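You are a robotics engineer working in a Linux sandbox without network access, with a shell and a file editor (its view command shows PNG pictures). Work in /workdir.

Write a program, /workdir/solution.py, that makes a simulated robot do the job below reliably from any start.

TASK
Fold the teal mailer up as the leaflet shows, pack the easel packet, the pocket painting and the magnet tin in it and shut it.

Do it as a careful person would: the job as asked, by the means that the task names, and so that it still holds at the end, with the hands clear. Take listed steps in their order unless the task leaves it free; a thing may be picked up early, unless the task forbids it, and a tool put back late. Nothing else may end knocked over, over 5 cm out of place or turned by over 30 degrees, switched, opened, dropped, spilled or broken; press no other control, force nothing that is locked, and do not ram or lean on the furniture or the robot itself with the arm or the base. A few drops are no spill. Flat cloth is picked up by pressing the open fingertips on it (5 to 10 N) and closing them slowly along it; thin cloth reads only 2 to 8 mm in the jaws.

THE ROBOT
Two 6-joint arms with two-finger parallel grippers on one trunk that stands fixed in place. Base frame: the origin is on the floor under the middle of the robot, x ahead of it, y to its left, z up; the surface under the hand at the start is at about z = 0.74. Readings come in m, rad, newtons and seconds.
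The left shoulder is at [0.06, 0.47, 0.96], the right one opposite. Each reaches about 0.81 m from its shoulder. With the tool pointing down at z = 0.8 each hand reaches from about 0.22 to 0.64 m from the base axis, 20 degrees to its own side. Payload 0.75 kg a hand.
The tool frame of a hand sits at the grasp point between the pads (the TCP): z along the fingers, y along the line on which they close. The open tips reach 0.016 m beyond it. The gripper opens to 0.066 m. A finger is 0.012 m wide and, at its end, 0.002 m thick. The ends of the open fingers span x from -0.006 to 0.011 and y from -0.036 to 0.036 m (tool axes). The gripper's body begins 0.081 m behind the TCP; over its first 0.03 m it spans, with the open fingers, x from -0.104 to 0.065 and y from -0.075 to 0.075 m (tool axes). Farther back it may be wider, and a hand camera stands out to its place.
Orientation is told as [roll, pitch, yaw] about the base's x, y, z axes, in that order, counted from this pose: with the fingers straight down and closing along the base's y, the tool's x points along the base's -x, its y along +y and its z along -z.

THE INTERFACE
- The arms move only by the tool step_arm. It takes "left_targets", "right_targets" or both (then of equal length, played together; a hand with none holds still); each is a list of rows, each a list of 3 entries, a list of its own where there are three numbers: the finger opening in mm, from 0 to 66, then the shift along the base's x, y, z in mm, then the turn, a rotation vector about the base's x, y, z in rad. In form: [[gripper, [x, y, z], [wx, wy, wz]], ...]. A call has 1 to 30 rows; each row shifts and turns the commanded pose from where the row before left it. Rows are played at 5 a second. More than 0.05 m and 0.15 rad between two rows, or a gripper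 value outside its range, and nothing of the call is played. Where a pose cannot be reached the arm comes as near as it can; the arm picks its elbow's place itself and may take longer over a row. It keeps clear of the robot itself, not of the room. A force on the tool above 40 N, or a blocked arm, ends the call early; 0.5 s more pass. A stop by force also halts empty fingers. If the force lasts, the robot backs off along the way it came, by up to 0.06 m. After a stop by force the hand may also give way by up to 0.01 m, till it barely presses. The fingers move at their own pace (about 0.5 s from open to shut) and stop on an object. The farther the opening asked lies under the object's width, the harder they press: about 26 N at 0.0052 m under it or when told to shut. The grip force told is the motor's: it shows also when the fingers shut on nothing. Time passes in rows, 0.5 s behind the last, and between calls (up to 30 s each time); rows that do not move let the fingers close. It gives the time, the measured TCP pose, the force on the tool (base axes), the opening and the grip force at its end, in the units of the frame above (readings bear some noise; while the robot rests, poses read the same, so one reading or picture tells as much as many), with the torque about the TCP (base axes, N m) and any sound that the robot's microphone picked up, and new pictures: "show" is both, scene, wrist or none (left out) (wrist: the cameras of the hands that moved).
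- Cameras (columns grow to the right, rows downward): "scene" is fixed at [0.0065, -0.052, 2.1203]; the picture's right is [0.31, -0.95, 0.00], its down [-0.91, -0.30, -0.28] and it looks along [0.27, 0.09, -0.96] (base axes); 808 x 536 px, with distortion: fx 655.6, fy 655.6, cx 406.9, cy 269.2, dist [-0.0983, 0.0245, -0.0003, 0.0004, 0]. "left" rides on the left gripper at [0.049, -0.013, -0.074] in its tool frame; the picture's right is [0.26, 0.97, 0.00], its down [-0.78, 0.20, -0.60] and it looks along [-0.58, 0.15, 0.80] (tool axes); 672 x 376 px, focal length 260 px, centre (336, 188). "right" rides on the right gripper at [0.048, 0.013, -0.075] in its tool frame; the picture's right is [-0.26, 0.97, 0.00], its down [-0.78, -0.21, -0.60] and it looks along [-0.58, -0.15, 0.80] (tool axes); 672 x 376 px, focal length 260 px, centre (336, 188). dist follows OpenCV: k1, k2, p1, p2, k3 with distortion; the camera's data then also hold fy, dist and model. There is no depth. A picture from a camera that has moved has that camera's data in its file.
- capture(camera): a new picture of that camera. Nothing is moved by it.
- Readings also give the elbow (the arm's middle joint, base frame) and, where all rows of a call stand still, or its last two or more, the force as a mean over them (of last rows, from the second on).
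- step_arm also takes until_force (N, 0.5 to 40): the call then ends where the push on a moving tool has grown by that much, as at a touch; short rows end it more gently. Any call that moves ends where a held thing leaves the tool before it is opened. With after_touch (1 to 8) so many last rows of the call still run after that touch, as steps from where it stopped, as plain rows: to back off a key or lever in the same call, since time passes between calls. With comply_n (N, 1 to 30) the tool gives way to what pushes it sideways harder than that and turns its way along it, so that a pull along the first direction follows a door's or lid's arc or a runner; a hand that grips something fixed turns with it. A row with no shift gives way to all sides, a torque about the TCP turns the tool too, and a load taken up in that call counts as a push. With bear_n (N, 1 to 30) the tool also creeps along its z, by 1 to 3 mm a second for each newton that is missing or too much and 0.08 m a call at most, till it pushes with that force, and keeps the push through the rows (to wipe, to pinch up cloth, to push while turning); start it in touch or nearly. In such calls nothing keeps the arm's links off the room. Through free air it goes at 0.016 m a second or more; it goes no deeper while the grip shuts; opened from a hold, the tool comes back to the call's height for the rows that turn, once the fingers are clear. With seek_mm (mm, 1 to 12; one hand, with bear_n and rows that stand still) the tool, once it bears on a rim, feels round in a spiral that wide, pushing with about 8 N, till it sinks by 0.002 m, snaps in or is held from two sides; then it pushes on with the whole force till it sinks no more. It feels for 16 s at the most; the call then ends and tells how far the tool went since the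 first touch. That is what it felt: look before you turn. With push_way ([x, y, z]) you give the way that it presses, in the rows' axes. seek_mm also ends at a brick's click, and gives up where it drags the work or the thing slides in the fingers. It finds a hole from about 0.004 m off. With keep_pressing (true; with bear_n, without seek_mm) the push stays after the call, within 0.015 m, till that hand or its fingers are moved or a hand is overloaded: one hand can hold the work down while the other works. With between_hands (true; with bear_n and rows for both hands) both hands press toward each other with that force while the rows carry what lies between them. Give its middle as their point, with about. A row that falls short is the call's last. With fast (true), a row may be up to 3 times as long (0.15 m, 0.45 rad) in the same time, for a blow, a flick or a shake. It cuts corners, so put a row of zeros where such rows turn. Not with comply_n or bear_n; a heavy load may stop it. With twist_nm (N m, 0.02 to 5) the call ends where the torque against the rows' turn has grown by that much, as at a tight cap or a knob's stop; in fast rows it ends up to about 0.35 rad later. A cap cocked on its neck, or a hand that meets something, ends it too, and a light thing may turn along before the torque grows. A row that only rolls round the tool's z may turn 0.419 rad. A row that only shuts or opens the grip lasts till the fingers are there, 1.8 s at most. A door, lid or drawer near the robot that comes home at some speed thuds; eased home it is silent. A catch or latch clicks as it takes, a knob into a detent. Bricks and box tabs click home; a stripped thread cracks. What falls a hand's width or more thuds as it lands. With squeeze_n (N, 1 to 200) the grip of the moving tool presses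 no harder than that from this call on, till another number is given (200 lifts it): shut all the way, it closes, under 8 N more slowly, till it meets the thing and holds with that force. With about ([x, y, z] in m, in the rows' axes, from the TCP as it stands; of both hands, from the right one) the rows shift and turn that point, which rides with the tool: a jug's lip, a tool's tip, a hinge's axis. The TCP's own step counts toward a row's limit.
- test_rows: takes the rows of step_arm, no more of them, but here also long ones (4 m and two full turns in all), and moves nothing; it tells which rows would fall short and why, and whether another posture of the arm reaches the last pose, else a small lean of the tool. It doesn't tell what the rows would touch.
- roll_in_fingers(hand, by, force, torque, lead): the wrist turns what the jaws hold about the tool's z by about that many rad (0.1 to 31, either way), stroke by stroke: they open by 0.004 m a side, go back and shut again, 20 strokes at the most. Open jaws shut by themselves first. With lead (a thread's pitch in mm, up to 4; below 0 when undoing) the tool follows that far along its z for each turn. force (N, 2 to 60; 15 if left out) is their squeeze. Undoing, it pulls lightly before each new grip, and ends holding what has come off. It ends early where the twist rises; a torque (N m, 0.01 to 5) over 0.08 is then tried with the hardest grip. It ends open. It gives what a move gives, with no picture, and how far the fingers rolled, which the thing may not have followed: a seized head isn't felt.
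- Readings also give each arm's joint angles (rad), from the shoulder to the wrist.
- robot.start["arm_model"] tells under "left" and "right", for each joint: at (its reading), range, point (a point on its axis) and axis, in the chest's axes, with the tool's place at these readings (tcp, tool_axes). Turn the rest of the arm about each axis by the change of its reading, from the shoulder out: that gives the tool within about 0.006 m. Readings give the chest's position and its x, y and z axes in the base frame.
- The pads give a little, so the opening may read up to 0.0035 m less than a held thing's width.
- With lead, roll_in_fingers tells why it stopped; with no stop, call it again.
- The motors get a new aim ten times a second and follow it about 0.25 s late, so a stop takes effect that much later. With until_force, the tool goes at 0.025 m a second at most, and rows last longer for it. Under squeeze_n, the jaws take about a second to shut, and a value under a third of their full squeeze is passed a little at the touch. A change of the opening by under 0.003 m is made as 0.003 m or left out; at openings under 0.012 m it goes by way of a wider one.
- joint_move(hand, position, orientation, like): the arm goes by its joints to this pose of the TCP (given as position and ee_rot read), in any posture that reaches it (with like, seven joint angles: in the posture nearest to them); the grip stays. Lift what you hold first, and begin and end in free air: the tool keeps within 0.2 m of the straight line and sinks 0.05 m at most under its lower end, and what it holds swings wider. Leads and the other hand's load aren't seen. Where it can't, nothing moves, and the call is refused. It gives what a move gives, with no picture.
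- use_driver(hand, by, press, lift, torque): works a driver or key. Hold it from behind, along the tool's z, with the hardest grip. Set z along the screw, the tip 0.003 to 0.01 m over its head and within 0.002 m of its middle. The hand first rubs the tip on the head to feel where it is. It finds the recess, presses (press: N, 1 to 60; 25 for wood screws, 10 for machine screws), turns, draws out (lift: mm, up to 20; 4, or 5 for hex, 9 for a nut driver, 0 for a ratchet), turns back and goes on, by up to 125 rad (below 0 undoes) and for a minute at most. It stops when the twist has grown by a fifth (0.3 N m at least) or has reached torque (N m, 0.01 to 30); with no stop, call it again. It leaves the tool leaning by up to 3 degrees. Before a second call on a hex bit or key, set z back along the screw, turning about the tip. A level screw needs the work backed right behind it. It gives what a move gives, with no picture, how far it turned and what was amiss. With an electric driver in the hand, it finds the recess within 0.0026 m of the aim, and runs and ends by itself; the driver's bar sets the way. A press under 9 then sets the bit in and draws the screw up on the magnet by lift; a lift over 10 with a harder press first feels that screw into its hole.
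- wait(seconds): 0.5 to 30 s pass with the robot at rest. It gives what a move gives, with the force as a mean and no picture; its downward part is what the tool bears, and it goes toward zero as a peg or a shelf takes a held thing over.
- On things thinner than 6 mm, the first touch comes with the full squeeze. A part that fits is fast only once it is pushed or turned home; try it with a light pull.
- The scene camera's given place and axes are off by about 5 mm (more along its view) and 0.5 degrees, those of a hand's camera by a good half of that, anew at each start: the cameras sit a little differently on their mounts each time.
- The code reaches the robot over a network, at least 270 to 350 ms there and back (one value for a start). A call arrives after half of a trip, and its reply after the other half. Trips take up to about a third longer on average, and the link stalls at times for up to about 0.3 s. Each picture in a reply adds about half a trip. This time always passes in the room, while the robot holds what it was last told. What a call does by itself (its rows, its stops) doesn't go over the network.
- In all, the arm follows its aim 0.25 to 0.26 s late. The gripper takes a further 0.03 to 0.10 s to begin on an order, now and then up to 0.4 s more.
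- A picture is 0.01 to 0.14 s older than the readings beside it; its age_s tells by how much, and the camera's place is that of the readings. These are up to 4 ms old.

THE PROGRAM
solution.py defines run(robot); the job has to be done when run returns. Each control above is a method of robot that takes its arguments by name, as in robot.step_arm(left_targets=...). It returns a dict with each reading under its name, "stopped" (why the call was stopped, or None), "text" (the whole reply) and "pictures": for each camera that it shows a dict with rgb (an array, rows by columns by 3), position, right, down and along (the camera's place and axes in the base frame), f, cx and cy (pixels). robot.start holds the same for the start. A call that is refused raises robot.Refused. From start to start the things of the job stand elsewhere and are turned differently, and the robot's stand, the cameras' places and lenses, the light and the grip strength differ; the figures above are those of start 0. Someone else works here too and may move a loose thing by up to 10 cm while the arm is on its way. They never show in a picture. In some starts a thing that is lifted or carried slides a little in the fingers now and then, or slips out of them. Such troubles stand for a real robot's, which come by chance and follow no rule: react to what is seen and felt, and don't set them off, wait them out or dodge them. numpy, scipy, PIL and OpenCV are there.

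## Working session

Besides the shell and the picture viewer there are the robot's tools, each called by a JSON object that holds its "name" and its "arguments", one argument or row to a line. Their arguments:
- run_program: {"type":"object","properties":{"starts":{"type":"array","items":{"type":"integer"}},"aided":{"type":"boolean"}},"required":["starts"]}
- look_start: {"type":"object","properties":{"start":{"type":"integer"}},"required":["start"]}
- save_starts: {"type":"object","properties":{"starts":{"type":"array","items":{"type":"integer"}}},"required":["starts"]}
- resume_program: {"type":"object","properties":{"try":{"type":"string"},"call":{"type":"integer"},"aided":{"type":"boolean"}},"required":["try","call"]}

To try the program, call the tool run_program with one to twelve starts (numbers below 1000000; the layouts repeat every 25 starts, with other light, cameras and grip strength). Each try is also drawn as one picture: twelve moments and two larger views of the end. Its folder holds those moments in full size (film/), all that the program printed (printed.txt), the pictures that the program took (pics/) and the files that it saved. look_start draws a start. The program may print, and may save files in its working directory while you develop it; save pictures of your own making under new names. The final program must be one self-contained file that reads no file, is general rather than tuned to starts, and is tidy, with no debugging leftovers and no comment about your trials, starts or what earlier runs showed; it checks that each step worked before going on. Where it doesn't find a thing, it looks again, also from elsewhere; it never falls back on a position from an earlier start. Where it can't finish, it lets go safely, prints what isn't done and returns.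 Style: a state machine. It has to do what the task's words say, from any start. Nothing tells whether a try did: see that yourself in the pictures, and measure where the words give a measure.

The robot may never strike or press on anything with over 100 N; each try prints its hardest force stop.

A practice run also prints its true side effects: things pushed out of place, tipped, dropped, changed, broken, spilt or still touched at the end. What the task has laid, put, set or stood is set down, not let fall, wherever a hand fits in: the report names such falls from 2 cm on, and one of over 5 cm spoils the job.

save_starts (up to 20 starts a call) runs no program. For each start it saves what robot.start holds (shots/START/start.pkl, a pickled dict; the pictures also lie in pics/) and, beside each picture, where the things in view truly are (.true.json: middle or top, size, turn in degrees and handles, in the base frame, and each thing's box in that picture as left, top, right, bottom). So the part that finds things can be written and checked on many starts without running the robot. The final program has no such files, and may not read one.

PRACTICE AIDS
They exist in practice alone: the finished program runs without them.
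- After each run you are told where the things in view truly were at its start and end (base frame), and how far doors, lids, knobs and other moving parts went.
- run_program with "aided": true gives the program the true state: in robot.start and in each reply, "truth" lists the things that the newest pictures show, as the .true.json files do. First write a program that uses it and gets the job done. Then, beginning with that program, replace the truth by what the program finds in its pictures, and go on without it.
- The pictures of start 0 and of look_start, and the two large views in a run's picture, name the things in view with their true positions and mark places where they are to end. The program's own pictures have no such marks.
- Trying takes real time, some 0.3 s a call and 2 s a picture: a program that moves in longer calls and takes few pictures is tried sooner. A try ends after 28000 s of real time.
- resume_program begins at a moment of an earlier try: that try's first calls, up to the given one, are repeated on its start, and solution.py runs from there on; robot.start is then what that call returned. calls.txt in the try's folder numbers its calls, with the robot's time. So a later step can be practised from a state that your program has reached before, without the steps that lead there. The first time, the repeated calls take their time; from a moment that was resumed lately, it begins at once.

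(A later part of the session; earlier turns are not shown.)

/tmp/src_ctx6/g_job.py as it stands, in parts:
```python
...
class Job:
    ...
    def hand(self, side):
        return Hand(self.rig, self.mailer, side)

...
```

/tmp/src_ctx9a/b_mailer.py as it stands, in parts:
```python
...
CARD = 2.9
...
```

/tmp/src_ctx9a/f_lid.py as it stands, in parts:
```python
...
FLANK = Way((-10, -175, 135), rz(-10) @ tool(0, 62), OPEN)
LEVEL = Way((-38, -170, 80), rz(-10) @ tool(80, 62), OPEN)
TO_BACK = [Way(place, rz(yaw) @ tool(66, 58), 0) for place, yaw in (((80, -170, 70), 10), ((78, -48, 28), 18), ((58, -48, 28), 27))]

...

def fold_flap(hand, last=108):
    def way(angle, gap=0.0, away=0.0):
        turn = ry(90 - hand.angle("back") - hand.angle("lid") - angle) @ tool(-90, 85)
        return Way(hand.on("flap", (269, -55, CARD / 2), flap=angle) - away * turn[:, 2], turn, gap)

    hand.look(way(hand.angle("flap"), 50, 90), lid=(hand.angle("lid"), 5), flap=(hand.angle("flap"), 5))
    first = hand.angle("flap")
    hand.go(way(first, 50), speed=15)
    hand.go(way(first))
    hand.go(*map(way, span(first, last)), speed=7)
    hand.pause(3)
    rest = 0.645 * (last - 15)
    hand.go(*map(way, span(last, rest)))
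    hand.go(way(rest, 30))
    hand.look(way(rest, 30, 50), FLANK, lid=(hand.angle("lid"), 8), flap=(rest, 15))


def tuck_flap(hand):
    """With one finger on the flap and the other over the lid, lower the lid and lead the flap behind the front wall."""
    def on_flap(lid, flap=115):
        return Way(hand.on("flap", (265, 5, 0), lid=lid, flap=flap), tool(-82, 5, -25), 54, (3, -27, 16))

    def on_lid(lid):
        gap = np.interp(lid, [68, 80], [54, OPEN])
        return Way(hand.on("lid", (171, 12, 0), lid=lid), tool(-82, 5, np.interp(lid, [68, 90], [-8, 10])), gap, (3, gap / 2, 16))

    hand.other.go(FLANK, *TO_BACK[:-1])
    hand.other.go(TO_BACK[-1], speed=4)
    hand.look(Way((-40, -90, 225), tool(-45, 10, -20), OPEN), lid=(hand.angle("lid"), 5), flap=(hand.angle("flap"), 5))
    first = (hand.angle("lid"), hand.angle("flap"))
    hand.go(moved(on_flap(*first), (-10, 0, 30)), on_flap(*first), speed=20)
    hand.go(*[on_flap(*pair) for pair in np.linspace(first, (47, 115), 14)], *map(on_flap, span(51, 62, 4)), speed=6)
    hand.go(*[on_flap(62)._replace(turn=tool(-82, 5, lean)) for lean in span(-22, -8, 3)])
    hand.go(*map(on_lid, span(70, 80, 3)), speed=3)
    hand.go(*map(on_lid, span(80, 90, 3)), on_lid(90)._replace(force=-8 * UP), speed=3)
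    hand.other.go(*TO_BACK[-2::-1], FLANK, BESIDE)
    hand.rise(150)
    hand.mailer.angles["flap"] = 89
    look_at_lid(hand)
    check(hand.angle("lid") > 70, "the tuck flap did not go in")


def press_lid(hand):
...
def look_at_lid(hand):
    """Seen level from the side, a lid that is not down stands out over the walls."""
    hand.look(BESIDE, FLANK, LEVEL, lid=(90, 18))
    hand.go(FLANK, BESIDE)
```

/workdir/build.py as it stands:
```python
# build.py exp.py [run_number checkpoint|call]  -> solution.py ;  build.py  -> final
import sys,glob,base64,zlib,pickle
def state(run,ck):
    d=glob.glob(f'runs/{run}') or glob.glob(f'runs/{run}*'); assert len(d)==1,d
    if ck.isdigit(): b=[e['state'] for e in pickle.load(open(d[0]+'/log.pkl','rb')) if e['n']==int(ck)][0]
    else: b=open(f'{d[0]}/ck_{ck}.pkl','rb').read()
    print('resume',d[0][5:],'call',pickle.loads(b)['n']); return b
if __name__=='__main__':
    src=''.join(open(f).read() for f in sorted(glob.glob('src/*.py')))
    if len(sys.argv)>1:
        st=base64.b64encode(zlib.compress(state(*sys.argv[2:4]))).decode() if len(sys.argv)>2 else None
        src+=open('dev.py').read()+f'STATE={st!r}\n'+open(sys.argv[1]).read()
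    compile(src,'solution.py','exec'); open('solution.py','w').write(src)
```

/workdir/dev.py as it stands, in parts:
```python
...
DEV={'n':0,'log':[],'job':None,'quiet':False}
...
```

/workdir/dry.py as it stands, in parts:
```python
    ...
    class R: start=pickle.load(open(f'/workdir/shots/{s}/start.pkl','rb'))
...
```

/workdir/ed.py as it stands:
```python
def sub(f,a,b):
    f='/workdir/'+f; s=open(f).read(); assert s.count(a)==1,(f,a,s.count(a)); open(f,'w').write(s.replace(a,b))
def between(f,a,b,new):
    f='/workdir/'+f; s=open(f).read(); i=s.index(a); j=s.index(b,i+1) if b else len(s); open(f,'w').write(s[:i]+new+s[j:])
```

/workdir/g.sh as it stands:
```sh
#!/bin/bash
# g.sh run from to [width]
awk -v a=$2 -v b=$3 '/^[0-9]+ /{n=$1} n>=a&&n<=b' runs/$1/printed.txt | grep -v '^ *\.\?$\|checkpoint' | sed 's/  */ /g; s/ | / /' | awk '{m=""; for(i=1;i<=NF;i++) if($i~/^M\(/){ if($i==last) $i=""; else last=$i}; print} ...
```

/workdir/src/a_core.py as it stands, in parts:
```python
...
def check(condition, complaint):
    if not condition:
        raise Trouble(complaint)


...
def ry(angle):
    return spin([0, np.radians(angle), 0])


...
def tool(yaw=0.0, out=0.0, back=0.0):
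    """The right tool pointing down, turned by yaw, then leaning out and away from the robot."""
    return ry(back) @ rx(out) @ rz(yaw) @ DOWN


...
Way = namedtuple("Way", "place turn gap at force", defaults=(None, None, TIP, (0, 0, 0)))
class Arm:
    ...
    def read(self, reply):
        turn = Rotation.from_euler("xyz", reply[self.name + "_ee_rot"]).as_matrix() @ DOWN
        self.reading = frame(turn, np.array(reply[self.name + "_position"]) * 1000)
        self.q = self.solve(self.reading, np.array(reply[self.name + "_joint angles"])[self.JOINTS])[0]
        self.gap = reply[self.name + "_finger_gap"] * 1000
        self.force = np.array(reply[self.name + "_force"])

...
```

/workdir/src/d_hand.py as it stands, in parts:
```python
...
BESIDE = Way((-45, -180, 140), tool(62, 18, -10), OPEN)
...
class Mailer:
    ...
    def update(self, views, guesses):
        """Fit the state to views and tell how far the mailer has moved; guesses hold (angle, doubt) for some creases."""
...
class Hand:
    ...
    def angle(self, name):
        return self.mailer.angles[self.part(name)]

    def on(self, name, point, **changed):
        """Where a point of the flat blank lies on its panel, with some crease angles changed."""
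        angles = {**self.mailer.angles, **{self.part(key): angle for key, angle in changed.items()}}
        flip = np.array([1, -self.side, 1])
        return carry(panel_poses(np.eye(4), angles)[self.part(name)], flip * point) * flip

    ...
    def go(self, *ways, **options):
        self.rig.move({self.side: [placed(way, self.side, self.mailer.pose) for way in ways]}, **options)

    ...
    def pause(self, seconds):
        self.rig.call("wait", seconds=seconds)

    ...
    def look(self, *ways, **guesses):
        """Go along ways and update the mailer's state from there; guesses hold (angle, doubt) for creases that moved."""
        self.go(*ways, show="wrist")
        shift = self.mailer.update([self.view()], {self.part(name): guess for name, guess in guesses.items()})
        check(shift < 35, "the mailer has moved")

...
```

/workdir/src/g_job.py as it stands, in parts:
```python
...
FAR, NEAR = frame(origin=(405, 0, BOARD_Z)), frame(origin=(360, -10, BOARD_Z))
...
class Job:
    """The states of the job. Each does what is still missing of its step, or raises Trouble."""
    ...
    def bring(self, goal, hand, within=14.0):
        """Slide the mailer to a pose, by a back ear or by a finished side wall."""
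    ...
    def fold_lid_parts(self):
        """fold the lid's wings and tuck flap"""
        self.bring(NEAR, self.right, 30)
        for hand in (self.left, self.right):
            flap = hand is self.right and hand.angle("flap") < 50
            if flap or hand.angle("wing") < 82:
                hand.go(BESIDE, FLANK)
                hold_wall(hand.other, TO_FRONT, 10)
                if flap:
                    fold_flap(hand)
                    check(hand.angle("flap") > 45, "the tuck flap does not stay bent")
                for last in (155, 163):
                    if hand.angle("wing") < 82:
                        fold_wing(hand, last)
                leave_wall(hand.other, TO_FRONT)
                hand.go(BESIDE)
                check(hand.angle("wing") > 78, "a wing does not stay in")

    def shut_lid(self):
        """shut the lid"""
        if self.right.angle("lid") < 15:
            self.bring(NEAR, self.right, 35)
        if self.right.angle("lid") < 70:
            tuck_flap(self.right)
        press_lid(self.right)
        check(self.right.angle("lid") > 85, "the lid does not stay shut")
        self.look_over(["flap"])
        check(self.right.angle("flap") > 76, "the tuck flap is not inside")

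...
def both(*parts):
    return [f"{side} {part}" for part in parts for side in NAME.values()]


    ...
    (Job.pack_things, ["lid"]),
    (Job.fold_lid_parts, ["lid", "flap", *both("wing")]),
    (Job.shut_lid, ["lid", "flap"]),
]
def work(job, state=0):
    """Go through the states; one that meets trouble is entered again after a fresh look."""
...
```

```bash
cd /workdir && cp -r src /tmp/src_ctx10a
cat > /tmp/p.py <<'E'
exec(open('/workdir/ed.py').read())
between('src/f_lid.py','def fold_flap(','def tuck_flap(','''def bend_by_flap(hand, held, rest):
    """Pinch the tuck flap from the side, hold lid and flap at one pair of angles and let them go at another."""
    def way(lid, flap, gap=0.0, away=0.0):
        turn = ry(90 - hand.angle("back") - lid - flap) @ tool(-90, 85)
        return Way(hand.on("flap", (269, -55, CARD / 2), lid=lid, flap=flap) - away * turn[:, 2], turn, gap)

    first = (hand.angle("lid"), hand.angle("flap"))
    hand.look(way(*first, 50, 90), lid=(first[0], 5), flap=(first[1], 5))
    first = (hand.angle("lid"), hand.angle("flap"))
    hand.go(way(*first, 50), speed=15)
    hand.go(way(*first))
    check(0.7 < hand.arm.gap < 6, "the tuck flap is not in the jaws")
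    hand.go(*[way(*pair) for pair in np.linspace(first, held, 8)], speed=7)
    hand.pause(3)
    hand.go(*[way(*pair) for pair in np.linspace(held, rest, 7)])
    hand.go(way(*rest, 30))
    hand.look(way(*rest, 30, 50), FLANK, lid=(rest[0], 8), flap=(rest[1], 15))


def fold_flap(hand):
    bend_by_flap(hand, (hand.angle("lid"), 108), (hand.angle("lid"), 60))
    check(hand.angle("flap") > 40, "the tuck flap does not stay bent")


def reopen_lid(hand):
    hand.go(BESIDE, FLANK)
    bend_by_flap(hand, (-8, 70), (6, 54))
    hand.go(BESIDE)
    check(hand.angle("lid") < 20, "the lid does not stay open")


''')
sub('src/f_lid.py','((58, -48, 28), 27))]','((52, -48, 28), 27))]')
sub('src/f_lid.py','def on_flap(lid, flap=115):','def on_flap(lid, flap=117):')
sub('src/f_lid.py','''    hand.look(BESIDE, FLANK, LEVEL, lid=(90, 18))
''','''    hand.mailer.angles["flap"] = 89
    hand.look(BESIDE, FLANK, LEVEL, lid=(90, 18))
    if hand.angle("lid") < 70:
        hand.look(LEVEL, lid=(hand.angle("lid"), 5), flap=(54, 20))
''')
sub('src/f_lid.py','''    hand.mailer.angles["flap"] = 89
    look_at_lid(hand)
''','''    look_at_lid(hand)
''')
sub('src/g_job.py','''                    check(hand.angle("flap") > 45, "the tuck flap does not stay bent")
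''','')
sub('src/g_job.py','hand.angle("flap") < 50','hand.angle("flap") < 40')
sub('src/g_job.py','''        if self.right.angle("lid") < 15:
            self.bring(NEAR, self.right, 35)
        if self.right.angle("lid") < 70:
            tuck_flap(self.right)
''','''        if self.right.angle("lid") < 70:
            if self.right.angle("lid") > 20:
                reopen_lid(self.right)
            self.bring(NEAR, self.right, 35)
            tuck_flap(self.right)
''')
E
python /tmp/p.py; cat ed.py; cat dry.py | head -70; cat d.sh df.sh
```

```text
def sub(f,a,b):
    f='/workdir/'+f; s=open(f).read(); assert s.count(a)==1,(f,a,s.count(a)); open(f,'w').write(s.replace(a,b))
def between(f,a,b,new):
    f='/workdir/'+f; s=open(f).read(); i=s.index(a); j=s.index(b,i+1) if b else len(s); open(f,'w').write(s[:i]+new+s[j:])
# kinematic dry run of solution.py (built with a STATE): reach + clearances per move
import sys,os
exec(open('/workdir/solution.py').read())
def boxpts(x,y,z,st=7):
    g=[np.linspace(a,b,max(2,int(abs(b-a)/st)+1)) for a,b in (x,y,z)]
    P=np.stack(np.meshgrid(*g,indexing='ij'),-1); m=np.zeros(P.shape[:3],bool); m[[0,-1]]=1; m[:,[0,-1]]=1; m[:,:,[0,-1]]=1
    return P[m]
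def parts(side,gap):
    f=[]
    for z in np.arange(-10,-71,-5.):
        x0=np.interp(z,[-70,-55,-50,16],[-20,-20,-27,-1.4]); x1=np.interp(z,[-70,-55,-45,-33,16],[20,20,28,18,7.5])
        o=np.interp(z,[-70,-50,-29,16],[25,25,19.5,2]); i=np.interp(z,[-50,16],[6.5,0])
        f+=[(x,s*(gap/2+y),z) for x in np.linspace(x0,x1,5) for y in (i,(i+o)/2,o) for s in (1,-1)]
    return dict(fing=np.array(f),**BODY_[side])
BODY_={s:dict(rail=boxpts((-28,28),(-75,75),(-98,-72)),d405=boxpts((-115,-60),(-24,24),(-138,-92)),cam=boxpts((40,65),(-s*13-18,-s*13+18),(-95,-70)),wrist=boxpts((-30,30),(-30,30),(-220,-98),12)) for s in (1,-1)}
def signed(C,G):
    best=(99,)
    for s in C:
        for a,b in dict(rail=((-28,28),(-75,75),(-98,-72)),cam=((40,65),(-s*13-18,-s*13+18),(-95,-70)),wrist=((-30,30),(-30,30),(-220,-98))).items():
            b=np.array(b,float)
            for k,P in parts(-s,G[-s]).items():
                if k=='d405': continue
                d=abs(carry(inverse(C[s])@C[-s],P)-b.mean(1))-np.ptp(b,axis=1)/2
                best=min(best,(round((np.linalg.norm(np.maximum(d,0),axis=1)+np.minimum(d.max(1),0)).min()),NAME[s][0]+a,k))
    return best
def panel_dist(P,pose,outline):
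    L=carry(inverse(pose),P); a=outline; b=np.roll(a,-1,0); d=b-a
    t=np.clip(((L[:,None,:2]-a)*d).sum(2)/(d*d).sum(1),0,1); e=np.linalg.norm(L[:,None,:2]-a-t[...,None]*d,axis=2).min(1)
    x,y=L[:,:1],L[:,1:2]; ins=(((a[:,1]>y)!=(b[:,1]>y))&(x<d[:,0]*(y-a[:,1])/(d[:,1]+1e-9)+a[:,0])).sum(1)%2==1
    return np.hypot(np.where(ins,0,e),np.maximum(abs(L[:,2]-1.45)-1.45,0)).min()
def dry_move(self,ways,speed=32.,show='none',**o):
    job=DEV['job'].mailer; C={s:self.arms[s].course(ways[s],speed) for s in ways}; n=max(map(len,C.values())); near={}; Q={s:[] for s in C}
    def note(k,d,lim):
        if d<lim: near[k]=min(near.get(k,99),round(float(d)))
    seq=DEV.pop('seq',None) or [job.angles]
    for i in range(n):
        if DEV.get('fast') and i<n-1:
            for s in C: Q[s].append(C[s][min(i,len(C[s])-1)][0])
            continue
        MP=DEV['blank'] if job.pose is None else job.pose; PP=panel_poses(MP,seq[min(len(seq)-1,int((i+.5)/n*len(seq)))])
        for s in C: self.arms[s].row(*C[s][min(i,len(C[s])-1)]); self.arms[s].q=self.arms[s].aimed; self.arms[s].gap=self.arms[s].gap_aimed or 5.5; self.clicks=2; Q[s].append(self.arms[s].q)
        G={s:{k:carry(a.true_pose(),v) for k,v in parts(s,a.gap_aimed).items()} for s,a in self.arms.items()}
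        from scipy.spatial import cKDTree
        note('hands',cKDTree(np.vstack(list(G[1].values()))).query(np.vstack(list(G[-1].values())))[0].min(),35)
        note('CMD',signed({s:a.command for s,a in self.arms.items()},{s:a.gap_aimed for s,a in self.arms.items()})[0],25)
        for s in (G if len(seq)>2 else C):
            for k,P in G[s].items():
                if s not in C: k='IDLE'+k
                note(k+'/board',P[:,2].min()-BOARD_Z,8 if k=='fing' else 20); note(k+'/plate',np.maximum(P[:,0]-178,P[:,2]-836).min(),15)
                for name,p in PANELS.items():
                    if not DEV.get('fast'): note(k+'/'+name,panel_dist(P,PP[name],p.outline),3 if k=='fing' else 10)
    DEV['n']+=1
    note('WRIST%',100*min(q[4] for s in C for q in Q[s]),33); note('ELBOW%',100*min(q[2] for s in C for q in Q[s]),55)
    step_name(); fn=DEV['step']
    if DEV.get('fast'): near.pop('fing/board',0)
    DEV['rows']=DEV.get('rows',0)+n+4
    print(DEV['n'],fn,*[f"{NAME[s][0]}{carry(inverse(MP)@self.arms[s].true_pose(),TIP).round()} ro{Q[s][-1][5]:.1f}" for s in C],near or '')
    return self.reply
_on=Hand.on
def dry_on(self,name,point,**o):
    DEV.setdefault('seq',[]).append({**self.mailer.angles,**{self.part(k):v for k,v in o.items()}}); return _on(self,name,point,**o)
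Hand.on=dry_on; Hand.view=lambda s: None
def dry_call(self,c,**a):
    for arm in self.arms.values(): arm.q=arm.aimed
    return self.reply
Rig.move=dry_move; Rig.call=dry_call; DEV['dry']=True
def in_hand(h,t,held): return held
def checkpoint(n): pass
_aside=set_aside
def set_aside(hand,thing,pose,goal,others):
#!/bin/bash
python build.py e.py $1 $2 && python dry.py | grep -v 'ro-\?[0-9.]* $' | sed "s/'//g; s/right /r/g; s/left /l/g" | cut -c1-200
#!/bin/bash
python dry.py "$@" | grep -v 'ro-\?[0-9.]* $' | sed "s/'//g; s/right /r/g; s/left /l/g; s/\. */ /g" | grep -v "ro[-0-9 ]* {\(fing/[a-z ]*: -\?[0-9]*,\? \?\)*}$" | cut -c1-170
```

```bash
cd /workdir && cat > e1.py <<'E'
def experiment(job,L,R):
    globals()['TRIES']=2
    if DEV.get('dry'):
        job.mailer.angles.update(lid=54,flap=52); R.go(BESIDE); reopen_lid(R); return
    look_at_lid(R)
    job.troubles=1
    print('UNDONE',work(job,12))
E
python build.py e1.py 058_start25 410 && python dry.py | sed "s/'//g; s/right /r/g; s/left /l/g" | cut -c1-200
```

```text
resume 058_start25 call 410
#### layout 22 (333,-18) .
411 - r[ -45. -180.  140.] ro-0.7 
412 reopen_lid r[ -10. -175.  135.] ro-0.9 
413 bend_by_flap r[ -77. -145.  119.] ro-1.7 
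414 bend_by_flap r[-70. -55. 122.] ro-1.7 
415 bend_by_flap r[-70. -55. 122.] ro-1.7 
416 bend_by_flap r[ 33. -55. 194.] ro-0.5 
417 bend_by_flap r[  9. -55. 196.] ro-0.5 
418 bend_by_flap r[  9. -55. 196.] ro-0.5 
419 bend_by_flap r[ -10. -175.  135.] ro-0.9 
420 reopen_lid r[ -45. -180.  140.] ro-0.7 
rows 144
```

{"name": "resume_program", "arguments": {
  "try": "058_start25",
  "call": 410,
  "aided": true
}}

```text
start 25: the program ran to its end; ended at 1170 s after 15 calls; force stops 0; side effects: order box right dust is still touched; picture: runs/059_start25/film.png
truly, at the start (base frame, m): teal mailer middle [0.282, 0.1, 0.75], turned -90.0 degrees; easel packet middle [0.411, -0.252, 0.757], turned 24.0 degrees; teal mailer inside top [0.286, 0.1, 0.752], turned -90.0 degrees; pocket painting middle [0.386, 0.446, 0.757], turned -135.0 degrees; magnet tin middle [0.514, 0.294, 0.757], turned -47.0 degrees; teal mailer right back ear middle [0.369, -0.009, 0.75], turned to 0.0 degrees (shut 90.0, open 0.0); teal mailer right wall top middle [0.282, -0.061, 0.75], turned to -0.0 degrees (shut 90.0, open 0.0); teal mailer right outer wall middle [0.282, -0.023, 0.75], turned to 0.0 degrees (shut 90.0, open 0.0); teal mailer right inner wall middle [0.282, -0.098, 0.75], turned to -0.0 degrees (shut 90.0, open 0.0); teal mailer right lid wing middle [0.457, -0.003, 0.75], turned to 0.0 degrees (shut 90.0, open 0.0); teal mailer back wall middle [0.371, 0.099, 0.75], turned to -0.0 degrees (shut 90.0, open 0.0); packing board middle [0.362, 0.099, 0.744], turned -90.0 degrees; teal mailer right front ear middle [0.195, -0.009, 0.75], turned to -0.0 degrees (shut 90.0, open 0.0); teal mailer left inner wall middle [0.283, 0.298, 0.75],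 turned to -0.0 degrees (shut 90.0, open 0.0); teal mailer lid middle [0.458, 0.099, 0.75], turned to -0.0 degrees (shut 90.0, open 0.0); teal mailer left back ear middle [0.37, 0.208, 0.75], turned to 0.0 degrees (shut 90.0, open 0.0)
truly, at the end (base frame, m): teal mailer middle [0.381, 0.006, 0.75], turned -87.0 degrees; easel packet middle [0.385, 0.006, 0.792], turned -87.0 degrees; pocket painting middle [0.382, 0.012, 0.776], turned 2.0 degrees; teal mailer right lid wing middle [0.381, -0.069, 0.833], turned to 94.9 degrees (shut 90.0, open 0.0); teal mailer right wall top middle [0.384, -0.079, 0.82], turned to 86.7 degrees (shut 90.0, open 0.0); teal mailer right outer wall middle [0.385, -0.082, 0.785], turned to 89.6 degrees (shut 90.0, open 0.0); teal mailer tuck flap middle [0.323, 0.004, 0.879], turned to 52.3 degrees (shut 90.0, open 0.0); teal mailer lid middle [0.393, 0.007, 0.853], turned to 49.9 degrees (shut 90.0, open 0.0); teal mailer front wall middle [0.327, 0.004, 0.785], turned to 90.8 degrees (shut 90.0, open 0.0); teal mailer back wall middle [0.434, 0.009, 0.785], turned to 90.8 degrees (shut 90.0, open 0.0); teal mailer left lid wing middle [0.374, 0.083, 0.833], turned to 89.5 degrees (shut 90.0, open 0.0); teal mailer left wall top middle [0.377, 0.091, 0.819], turned to 93.6 degrees (shut 90.0, open 0.0); teal mailer left outer wall middle [0.377, 0.095, 0.785], turned to 89.6 degrees (shut 90.0, open 0.0); packing board middle [0.364, 0.099, 0.744], turned -90.0 degrees; mailer leaflet middle [0.703, 0.022, 0.873], turned -90.0 degrees
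truly, parts that move: teal mailer right back ear turns from 90 (shut) to 0 (open) degrees: 0 at the start, 0 to 155.2 on the way, 89.5 at the end; teal mailer right wall top turns from 90 (shut) to 0 (open) degrees: -0 at the start, -0.1 to 99.1 on the way, 86.7 at the end; teal mailer right outer wall turns from 90 (shut) to 0 (open) degrees: 0 at the start, 0 to 90.5 on the way, 89.6 at the end; teal mailer right inner wall turns from 90 (shut) to 0 (open) degrees: -0 at the start, -0 to 106 on the way, 92.6 at the end; teal mailer right lid wing turns from 90 (shut) to 0 (open) degrees: 0 at the start, 0 to 151.8 on the way, 94.9 at the end; teal mailer back wall turns from 90 (shut) to 0 (open) degrees: -0 at the start, -0.2 to 91.1 on the way, 90.8 at the end; teal mailer right front ear turns from 90 (shut) to 0 (open) degrees: -0 at the start, -24.3 to 164.7 on the way, 89.5 at the end; teal mailer left inner wall turns from 90 (shut) to 0 (open) degrees: -0 at the start, -0 to 108.6 on the way, 85.7 at the end
                                                                                                                                                                                                                                                                                                                                                                                                                                                                                                                                                                                                                                                                                                                                                                                                                                                                                                                                                                                                                                                                                                                                                                                                                                                                                                                                                                                                                    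                                                                                                                                                                                                                                                                                                                                                                                                                                                                                                                                                                                                                                                                                                                                                                                                                                                                                                                                                                                                                                                                                                                                                                              .
```

```bash
cd /workdir; ./g.sh 059_start25 400 470 220
```

```text
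411 look_at_lid r(-30,-177,135) e(-3,1,-3) F(1,0,2) g66.0 M(382,-16)y4 RW=88 RT=87 LW=90 LT=94 RFe=90 RO=90 RI=93 LFe=90 RBe=90 LO=90 LI=86 
412 r(-40,-169,77) e(-2,1,-3) F(2,-1,2) g66.0 
 see (385,-18)y5 Lid=55 LW=101[90] LT=90[94] LI=90[86] 
413 r(-38,-169,78) e(0,1,-2) F(-3,0,2) g66.0 
 see (385,-18)y5 Lid=55 T=49 LW=101[90] LT=90[94] LI=90[86] 
414 r(-46,-179,140) e(-1,1,0) F(4,2,-1) g66.0 
415 back_off l(-41,180,148) e(3,-4,8) F(2,-1,-1) g66.0 
416 l(-41,180,148) e(3,-4,8) F(2,-1,-1) g66.0 
417 l(-41,179,153) e(0,-2,5) F(-3,3,-1) g66.0 
418 r(-46,-180,140) e(-1,0,0) F(4,2,-2) g66.0 
419 r(-46,-180,140) e(-1,0,0) F(3,2,-2) g66.0 
420 r(-46,-180,140) e(0,0,0) F(4,2,0) g66.0 
421 look_over l(-60,173,201) e(0,-2,1) F(-2,2,-2) g66.0 r(-60,-174,199) e(0,1,-1) F(-4,-3,-1) g66.0  T=52
 see (388,-17)y5 Lid=57 T=111[52] LW=101[90] LT=90[94] LI=90[86] 
-- shut_lid
422 reopen_lid r(-12,-174,133) e(-2,1,-2) F(0,0,1) g66.0  Lid=53
423 bend_by_flap r(-44,-144,79) e(-1,1,-1) F(-2,-2,4) g50.1  F=91
 see (386,-16)y4 Lid=54 T=111[52] LW=101[90] LT=90[94] misfit 0.21
424 r(-39,-54,94) e(2,1,1) F(-2,-2,-3) g50.1 M(382,6)y3 RW=97 Lid=50 B=91 
425 r(-38,-53,94) e(3,2,1) F(-2,-1,-1) g0.0 M(381,6)y3 RW=95 
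Trouble in the step 'shut the lid': the tuck flap is not in the jaws.
UNDONE ['shut the lid']
```

View /workdir/runs/059_start25/film.png

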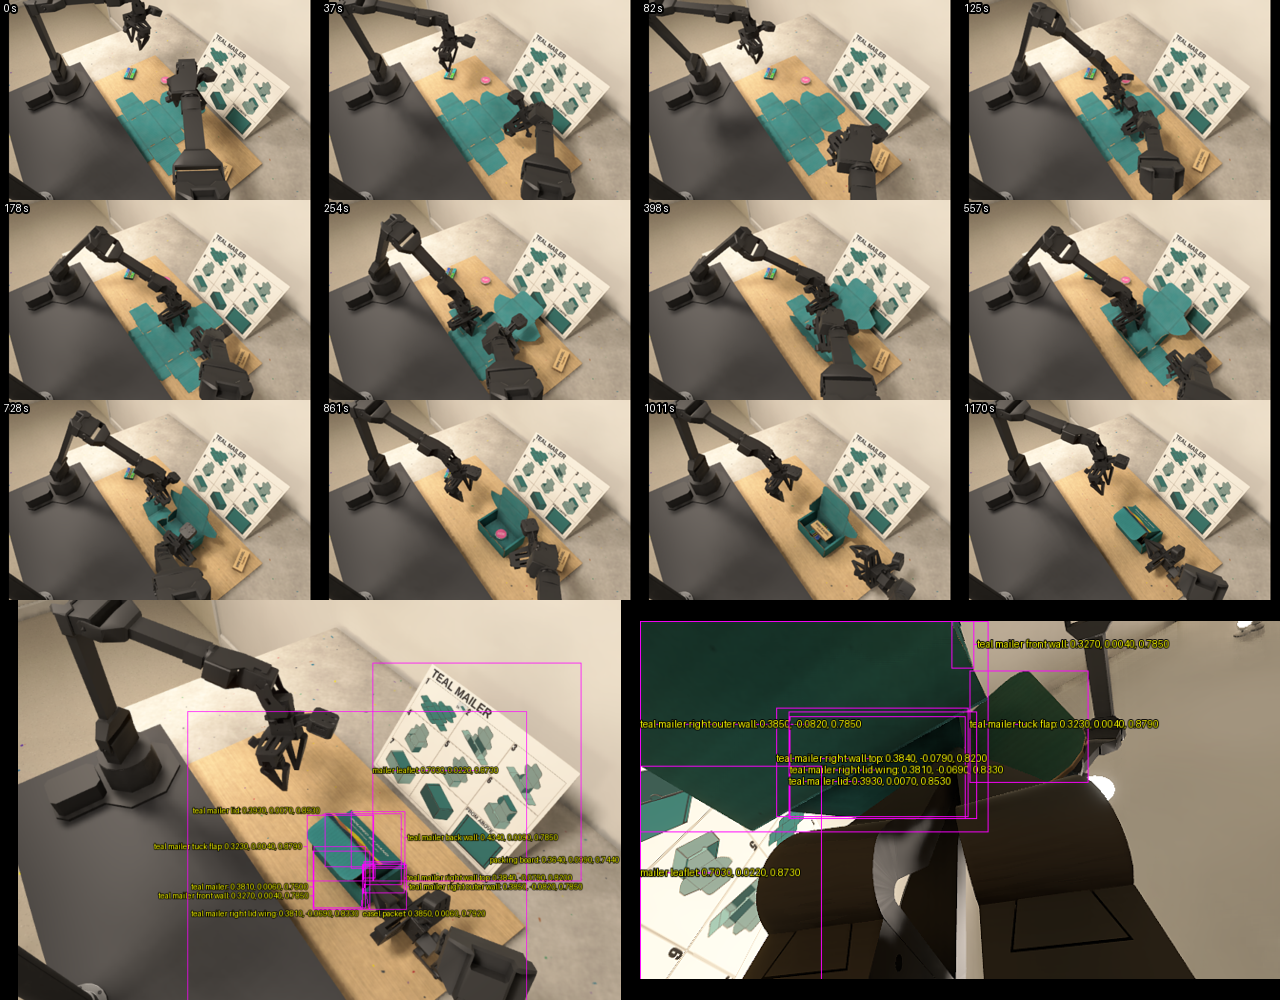

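```bash
cd /workdir && cat ov.py off.py; sed -n '/^class Sight/,$p' src/c_vision.py
```

```text
# ov.py run call[t] ... : overlay of the tracked state (next call's state) or truth (t)
exec(open('/workdir/off.py').read())
L=log(sys.argv[1]); T=truths(L); E={e['n']:e for e in L}; ims=[]
for a in sys.argv[2:]:
    n=int(a.strip('t'))
    j=arms_of(E.get(n+1,E[n]))[1]; P,A=j['pose'],j['angles']
    if 't' in a: A=T[n][1]
    ims+=[overlay(v,P,A,a) for v in views_of(E[n])]
sheet(ims)
import pickle,time,glob,sys
exec(''.join(open(f).read() for f in sorted(glob.glob('/workdir/src/*.py'))))
np.set_printoptions(suppress=True,linewidth=200,precision=2)
def start(s): return pickle.load(open(f'/workdir/shots/{s%25}/start.pkl','rb'))
def log(n): 
    f=glob.glob(f'/workdir/runs/{n}/log.pkl') or glob.glob(f'/workdir/runs/{n}*/log.pkl'); assert len(f)==1,f
    L=pickle.load(open(f[0],'rb'))
    for e in L:
        for p in e['reply']['pictures'].values():
            if p['rgb'].ndim<3: p['rgb']=cv2.imdecode(p['rgb'],1)
    return L
TN={'front wall':'front','back wall':'back','tuck flap':'flap'}
def tname(n):
    n=n[12:]; return TN.get(n,n.replace(' wall top',' top').replace(' wall','').replace('lid wing','wing'))
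def arms_of(e):
    st=pickle.loads(e['state']); A={}
    for k,d in st['arms'].items(): A[k]=Arm.__new__(Arm); A[k].__dict__.update(d)
    return A,st['job']
def views_of(e):
    A,_=arms_of(e); return [View(e['reply']['pictures'][a.name],a) for a in A.values() if a.name in e['reply'].get('pictures',{})]
def truths(L,ang=None):
    """per call (pose, angles) from truth, carried forward"""
    ang=dict(ang or {c:arms_of(L[0])[1]['angles'][c] for c in CREASES}); pose=None; out={}
    for e in L:
        for t in e['reply'].get('truth',[]):
            if t['name']=='teal mailer': pose=frame(rz(t['yaw']+90),[*(np.array(t['centre'][:2])*1000),BOARD_Z])
            if 'now' in t: ang[tname(t['name'])]=t['now']
        out[e['n']]=(pose,dict(ang))
    return out
def overlay(view,pose,angles,txt=''):
    s=Sight(view); im=view.rgb.copy(); i,p,a,o=s.edges(stacked(pose,angles),3)
    for px,f in zip(s.pixels(p),np.isfinite(o)): cv2.circle(im,tuple((px*16).astype(int)),20,(255,255,0) if f else (255,0,0),-1,cv2.LINE_AA,4)
    cv2.putText(im,txt,(5,18),0,.6,(255,0,255),2); return im
def sheet(ims,f='/workdir/v/a.png',n=2):
    ims=list(ims); n=min(n,len(ims)); ims+=[ims[0]*0]*(-len(ims)%n)
    cv2.imwrite(f,np.vstack([np.hstack(ims[i:i+n]) for i in range(0,len(ims),n)])[...,::-1])
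class Sight:
    """Compares a view with the mailer's model."""

    def __init__(self, view):
        self.view, self.camera, self.image = view, view.pose(), view.smooth()
        self.votes = is_teal(self.image).astype(np.float32) - is_bare(self.image)
        self.plain = abs(cv2.blur(self.votes, (5, 5))) > 0.9

    def pixels(self, points):
        return self.view.pixels(carry(inverse(self.camera), points))

    def first_card(self, poses, points):
        """How far beyond each point the ray to it first meets a panel."""
        eye = self.camera[:3, 3]
        starts = np.einsum("pj,pjk->pk", eye - poses[:, :3, 3], poses[:, :3, :3])[:, None]
        rays = unit(points - eye) @ poses[:, :3, :3]
        reach = (CARD * (starts[..., 2] > 0) - starts[..., 2]) / (rays[..., 2] + 1e-9)
        met = (starts + rays * reach[..., None])[..., :2] * 2 + 650.5
        column, row = np.moveaxis(np.clip(met, 0, 1299).astype(int), -1, 0)
        inside = (PANEL_MAP[row, column] == np.arange(len(poses))[:, None]) & (reach > 0)
        return np.where(inside, reach, np.inf).min(0) - np.linalg.norm(points - eye, axis=1)

    def edges(self, poses, reach):
        """The rim points where teal should end: panel, point, direction across and offset found (or nan)."""
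        index, points, normals, cut = (np.concatenate([column, column]) for column in RIMS)
        turns, face = poses[index, :3, :3], np.repeat([1, -1], len(index) // 2)[:, None]
        points = np.einsum("nij,nj->ni", turns, points + (face > 0) * [0, 0, CARD]) + poses[index, :3, 3]
        normals, faces = np.einsum("nij,nj->ni", turns, normals), turns[:, :, 2] * face
        sight, runs, pixels = unit(self.camera[:3, 3] - points), np.cross(faces, normals), self.pixels(points)
        strip = cut & ((sight * normals).sum(1) > 0.45)
        keep = np.flatnonzero((strip | ((sight * faces).sum(1) > 0)) & (abs(pixels - self.view.centre) < self.view.centre - 4).all(1))
        outward = 4 * unit(np.cross(runs, sight))[keep]
        keep = keep[(self.first_card(poses, points[keep]) > -2) & np.isfinite(self.first_card(poses, points[keep] - outward))
                    & (strip[keep] | np.isinf(self.first_card(poses, points[keep] + outward)))]
        if not len(keep):
            return index[keep], points[keep], pixels[keep], np.zeros(0)
        along = unit(self.pixels(points + 0.1 * runs) - pixels)[keep]
        across = np.c_[-along[:, 1], along[:, 0]]
        return index[keep], points[keep], across, teal_ends(self.image, pixels[keep], across, reach)

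    def cover(self, poses, shrink=1):
        """How well the panels cover what is teal and leave the wood free; the lid's outside may have any colour."""
        votes = self.votes[::shrink, ::shrink]
        shape = np.zeros(votes.shape, np.uint8)
        corners = self.pixels(np.einsum("nij,nj->ni", poses[CORNERS[0], :3], CORNERS[1])) / shrink
        outlines = np.split(np.clip(corners, -9999, 9999).round().astype(np.int32), np.flatnonzero(np.diff(CORNERS[0])) + 1)
        for outline in outlines:
            cv2.fillPoly(shape, [outline], 1)
        if (self.camera[:3, 3] - poses[LID, :3, 3]) @ poses[LID, :3, 2] < 0:
            cv2.fillPoly(shape, [outlines[LID]], 2)
        return (votes[shape == 1].sum() + (votes[shape == 2] > 0).sum()) * shrink ** 2

    def tally(self, poses):
        """How many stretches of the panels' edges are found, and how many are plainly missing."""
        _, points, _, offsets = self.edges(poses, 3)
        cells, found = self.pixels(points).astype(int), np.isfinite(offsets)
        missing = ~found & self.plain[cells[:, 1], cells[:, 0]]
        return [len(np.unique(cells[which] // 5 @ [1, 1000])) for which in (found, missing)]

    def score(self, poses):
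        found, missing = self.tally(poses)
        return self.cover(poses) / 30 + found - missing

    def misfit(self, poses):
        """The share of the mailer's contour that is plainly not within 7 mm of where it should be."""
        index, points, normals, _ = RIMS
        points = np.einsum("nij,nj->ni", poses[index, :3, :3], points) + poses[index, :3, 3]
        runs = np.einsum("nij,nj->ni", poses[index, :3, :3], np.cross([0, 0, 1], normals))
        aside = 7 * unit(np.cross(runs, self.camera[:3, 3] - points))
        pairs = np.array([points + aside, points - aside])
        card = np.array([np.isfinite(self.first_card(poses, half)) for half in pairs])
        seen = sample(self.votes * self.plain, self.pixels(pairs))
        agrees = (seen * np.where(card, 1, -1))[:, card[0] != card[1]]
        wrong, right = (agrees.min(0) < -0.9).sum(), (agrees.min(0) > 0.9).sum()
        return (wrong + 1) / (wrong + right + 1)

    def equations(self, poses, reach):
        """The edges' offsets, and how they change with the mailer's x, y, yaw and crease angles."""
        index, points, across, offsets = self.edges(poses, reach)
        found = np.isfinite(offsets)
        index, points, across = index[found], points[found], across[found]
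        moves = [np.tile(axis, (len(points), 1)) for axis in poses[0, :3, :2].T]
        moves.append(np.radians(np.cross([0, 0, 1], points - poses[0, :3, 3])))
        for k, (pose, crease) in enumerate(zip(poses[1:], CREASES)):
            axis, pivot = pose[:3, :2] @ PANELS[crease].axis, carry(pose, [*PANELS[crease].pivot, CARD / 2])
            moves.append(np.radians(np.cross(axis, points - pivot)) * MOVED_BY[index, k, None])
        return ((self.pixels(points + 0.1 * np.array(moves)) - self.pixels(points)) * across).sum(2).T * 10, offsets[found]


def teal_ends(image, pixels, across, reach):
    """How far from each pixel teal turns into wood or cut card, or nan."""
    offsets = np.arange(-reach - 3, reach + 3.1, 0.5)
    rgb = sample(image, pixels[:, None] + across[:, None] * offsets[:, None])
    slope = np.gradient(rgb[..., 0] - 0.35 * rgb[..., 1], axis=1)
    teal, bare = is_teal(rgb), is_bare(rgb)
    score = slope[:, 6:-6] * (teal[:, :-12] | teal[:, 2:-10]) * (bare[:, 8:-4] | bare[:, 11:-1])
    near = score.argmax(1)[:, None] + np.arange(3, 10)
    weight = np.maximum(np.take_along_axis(slope, near, 1), 1e-3) ** 2
    return np.where(score.max(1) > 2, (offsets[near] * weight).sum(1) / weight.sum(1), np.nan)


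def stacked(pose, angles):
    return np.array(list(panel_poses(pose, angles).values()))


def track(sights, pose, angles, doubt):
    """Fit the mailer's pose and crease angles; doubt holds how far off "pose" (mm) and each crease may be."""
    spread = np.array([doubt["pose"], doubt["pose"], doubt["pose"] / 3] + [doubt[crease] for crease in CREASES])

    def state(change):
        return (pose @ nudge([*change[:2], 0, 0, 0, change[2]]),
                {crease: angles[crease] + step for crease, step in zip(CREASES, change[3:])})

    def merit(change):
        return sum(sight.score(stacked(*state(change))) for sight in sights) - 2 * ((change / spread) ** 2).sum()

    def refined(change):
        for reach in (8, 5, 3):
            poses = stacked(*state(change))
            jac, offsets = map(np.concatenate, zip(*[sight.equations(poses, reach) for sight in sights]))
            step = np.zeros(len(change))
            for _ in range(5):
                weighted = jac.T * 0.2 / (1 + ((offsets - jac @ step) / (reach / 3)) ** 2)
                step = np.linalg.solve(weighted @ jac + np.diag(spread ** -2.0), weighted @ offsets - change / spread ** 2)
            change = change + step
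        return change

    best, strides = np.zeros(len(spread)), np.repeat([1.5, 0.5, 2.5], [2, 1, len(CREASES)])
    for scale in (2.5, 1.0):
        for k in np.flatnonzero(spread > 2 * strides):
            count = int(scale * spread[k] / strides[k])
            best = max(best + np.outer(np.arange(-count, count + 1) * strides[k], np.eye(len(best))[k]), key=merit)
        finer = refined(best)
        best = finer if merit(finer) > merit(best) - 20 else best
    return state(best)


def search_mailer(sights, pose, angles):
    """Where the mailer stands if it has been moved, by trying all places and turns round its last pose."""
    shape = stacked(np.eye(4), angles)
    for reach, stride, shrink in ((126, 18, 6), (18, 6, 3), (6, 3, 2)):
        shifts = np.arange(-reach, reach + 1, stride)
        trials = [pose @ frame(rz(yaw), (x, y, 0)) for yaw in shifts[abs(shifts) < 99] / 2 for x in shifts for y in shifts]
        pose = max(trials, key=lambda trial: sum(sight.cover(trial @ shape, shrink) for sight in sights))
    return pose
```

```bash
cd /workdir && python ov.py 059_start25 421
```

```text
(no output)
```

View /workdir/v/a.png

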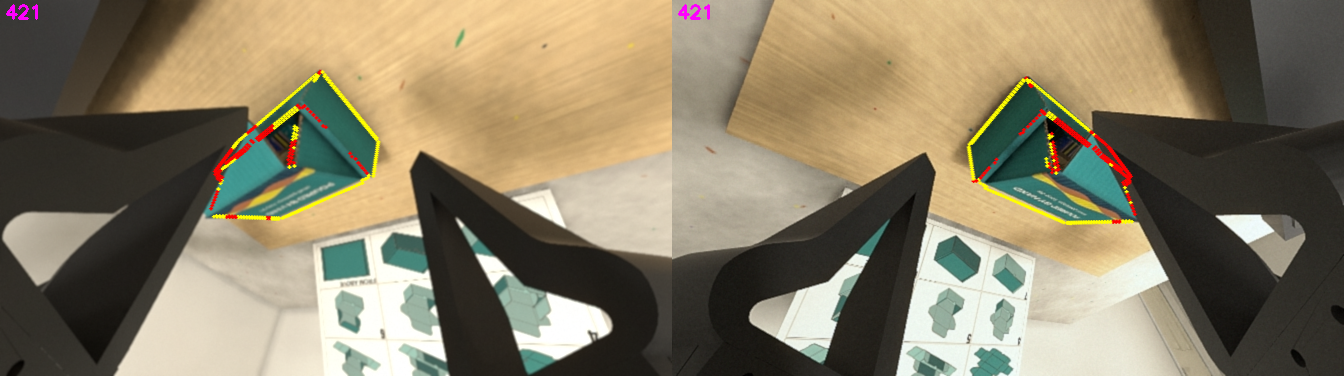

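```bash
cd /workdir && cat > /tmp/p.py <<'E'
exec(open('/workdir/ed.py').read())
sub('src/f_lid.py','''    if hand.angle("lid") < 70:
        hand.look(LEVEL, lid=(hand.angle("lid"), 5), flap=(54, 20))
''','''    if hand.angle("lid") < 70:
        hand.mailer.angles["flap"] = 56
''')
sub('src/f_lid.py','flap=(first[1], 5))','flap=(first[1], 8))')
sub('src/g_job.py','["lid", "flap", *both("wing")]','["lid", *both("wing")]')
sub('src/g_job.py','(Job.shut_lid, ["lid", "flap"])','(Job.shut_lid, ["lid"])')
E
python /tmp/p.py; python build.py e1.py 058_start25 410
```

```text
resume 058_start25 call 410
```

{"name": "resume_program", "arguments": {
  "try": "058_start25",
  "call": 410,
  "aided": true
}}

```text
start 25: the program ran to its end; ended at 1182 s after 19 calls; force stops 0; side effects: none; picture: runs/060_start25/film.png
truly, at the start (base frame, m): teal mailer middle [0.282, 0.1, 0.75], turned -90.0 degrees; easel packet middle [0.411, -0.252, 0.757], turned 24.0 degrees; teal mailer inside top [0.286, 0.1, 0.752], turned -90.0 degrees; pocket painting middle [0.386, 0.446, 0.757], turned -135.0 degrees; magnet tin middle [0.514, 0.294, 0.757], turned -47.0 degrees; teal mailer right back ear middle [0.369, -0.009, 0.75], turned to 0.0 degrees (shut 90.0, open 0.0); teal mailer right wall top middle [0.282, -0.061, 0.75], turned to -0.0 degrees (shut 90.0, open 0.0); teal mailer right outer wall middle [0.282, -0.023, 0.75], turned to 0.0 degrees (shut 90.0, open 0.0); teal mailer right inner wall middle [0.282, -0.098, 0.75], turned to -0.0 degrees (shut 90.0, open 0.0); teal mailer right lid wing middle [0.457, -0.003, 0.75], turned to 0.0 degrees (shut 90.0, open 0.0); teal mailer back wall middle [0.371, 0.099, 0.75], turned to -0.0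 degrees (shut 90.0, open 0.0); packing board middle [0.362, 0.099, 0.744], turned -90.0 degrees; teal mailer right front ear middle [0.195, -0.009, 0.75], turned to -0.0 degrees (shut 90.0, open 0.0); teal mailer left inner wall middle [0.283, 0.298, 0.75], turned to -0.0 degrees (shut 90.0, open 0.0); teal mailer lid middle [0.458, 0.099, 0.75], turned to -0.0 degrees (shut 90.0, open 0.0); teal mailer left back ear middle [0.37, 0.208, 0.75], turned to 0.0 degrees (shut 90.0, open 0.0)
truly, at the end (base frame, m): teal mailer middle [0.399, -0.049, 0.75], turned -77.0 degrees; easel packet middle [0.403, -0.049, 0.792], turned -76.0 degrees; teal mailer inside top [0.403, -0.048, 0.752], turned -77.0 degrees; pocket painting middle [0.399, -0.044, 0.776], turned 12.0 degrees; magnet tin middle [0.403, -0.043, 0.76], turned 145.0 degrees; teal mailer right lid wing middle [0.418, -0.124, 0.844], turned to 88.1 degrees (shut 90.0, open 0.0); teal mailer right wall top middle [0.418, -0.132, 0.82], turned to 86.7 degrees (shut 90.0, open 0.0); teal mailer right outer wall middle [0.419, -0.135, 0.785], turned to 89.6 degrees (shut 90.0, open 0.0); teal mailer right inner wall middle [0.417, -0.128, 0.786], turned to 92.6 degrees (shut 90.0, open 0.0); teal mailer tuck flap middle [0.358, -0.058, 0.902], turned to 50.1 degrees (shut 90.0, open 0.0); teal mailer lid middle [0.42, -0.044, 0.861], turned to 38.9 degrees (shut 90.0, open 0.0); teal mailer front wall middle [0.347, -0.061, 0.785], turned to 90.6 degrees (shut 90.0, open 0.0); teal mailer left lid wing middle [0.384, 0.027, 0.844], turned to 89.5 degrees (shut 90.0, open 0.0); teal mailer left wall top middle [0.38, 0.034, 0.819], turned to 93.6 degrees (shut 90.0, open 0.0); teal mailer back wall middle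 [0.452, -0.037, 0.785], turned to 89.7 degrees (shut 90.0, open 0.0); teal mailer left outer wall middle [0.38, 0.037, 0.785], turned to 89.6 degrees (shut 90.0, open 0.0)
truly, parts that move: teal mailer right back ear turns from 90 (shut) to 0 (open) degrees: 0 at the start, 0 to 0 on the way, 0 at the end; teal mailer right wall top turns from 90 (shut) to 0 (open) degrees: -0 at the start, -0 to 86.7 on the way, 86.7 at the end; teal mailer right outer wall turns from 90 (shut) to 0 (open) degrees: 0 at the start, 0 to 89.6 on the way, 89.6 at the end; teal mailer right inner wall turns from 90 (shut) to 0 (open) degrees: -0 at the start, -0 to 92.6 on the way, 92.6 at the end; teal mailer right lid wing turns from 90 (shut) to 0 (open) degrees: 0 at the start, 0 to 88.5 on the way, 88.1 at the end; teal mailer back wall turns from 90 (shut) to 0 (open) degrees: -0 at the start, -0 to 91.1 on the way, 89.7 at the end; teal mailer right front ear turns from 90 (shut) to 0 (open) degrees: -0 at the start, -0 to -0 on the way, -0 at the end; teal mailer left inner wall turns from 90 (shut) to 0 (open) degrees: -0 at the start, -0 to 85.8 on the way, 85.8 at the end
                                                                                                                                                                                                                                                                                                                                                                                                                                                                                                                                                                                                                                                                                                                                                                                                                                                                                                                                                                                                                                                                                                                                                                                                                                                           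                                                                                                                                                                                                                                                                                                                                                                                                                                                                                                                                                                                                                                                                                                                                                                                                                                                                                                                                                                                                                                                                                                                                                                                                                                                                                                                                       .
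```

```bash
cd /workdir; ./g.sh 060_start25 419 470 160
```

```text
419 r(-47,-180,140) e(-1,0,0) F(4,3,-1) g66.0 
420 look_over l(-60,173,202) e(0,-2,2) F(-2,2,-1) g66.0 r(-62,-174,198) e(-2,2,-2) F(-4,-3,-1) g66.0 M(382,-16)y4 
 see (387,-18)y4 Lid=53 LW=101[90] LT=90[94] 
-- shut_lid
421 reopen_lid r(-13,-174,132) e(-3,1,-3) F(1,1,1) g66.0 
422 bend_by_flap r(-76,-145,117) e(0,0,-3) F(-1,-2,4) g50.1  LI=86
 see (385,-18)y4 Lid=55 T=53 LW=100[90] LT=90[94] LI=90[86] 
423 r(-70,-54,115) e(0,1,-3) F(-3,-1,3) g50.1 
424 r(-70,-54,116) e(1,1,-2) F(-3,-3,3) g1.8 M(384,-16)y5 Lid=56 
425 r(31,-53,191) e(-2,2,-2) F(-6,-3,3) g1.8 M(408,-16)y5 TILT9 T=47 Lid=24 
426  TILT10
427 r(9,-56,192) e(0,-1,-4) F(5,2,-4) g1.8 M(402,-19)y5 TILT2 T=41 Lid=20 
428 r(8,-56,194) e(-1,-1,-2) F(4,2,-4) g30.0 M(401,-19)y6 T=43 Lid=23 
429 r(-11,-173,136) e(-1,2,1) F(5,2,-3) g66.0 M(399,-49)y13 T=50 Lid=39 
 see (385,-18)y4 Lid=55[39] T=53[50] LW=100[90] LT=90[94] misfit 1.00
Trouble in the step 'shut the lid': the mailer does not look as expected.
UNDONE ['shut the lid']
```

```bash
cd /workdir && cp src/f_lid.py /tmp/f_lid_reopen.py && cat > /tmp/p.py <<'E'
exec(open('/workdir/ed.py').read())
old=open('/tmp/src_ctx10a/f_lid.py').read()
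between('src/f_lid.py','def bend_by_flap(','def tuck_flap(',old[old.index('def fold_flap('):old.index('def tuck_flap(')])
sub('src/f_lid.py','''    hand.go(way(first))
''','''    hand.go(way(first))
    check(0.7 < hand.arm.gap < 6, "the tuck flap is not in the jaws")
''')
sub('src/f_lid.py','''flap=(rest, 15))
''','''flap=(rest, 15))
    check(hand.angle("flap") > 40, "the tuck flap does not stay bent")
''')
sub('src/g_job.py','''        if self.right.angle("lid") < 70:
            if self.right.angle("lid") > 20:
                reopen_lid(self.right)
            self.bring(NEAR, self.right, 35)
''','''        if self.right.angle("lid") < 15:
            self.bring(NEAR, self.right, 35)
        if self.right.angle("lid") < 70:
''')
E
python /tmp/p.py; python build.py e1.py 058_start25 410
```

```text
resume 058_start25 call 410
```

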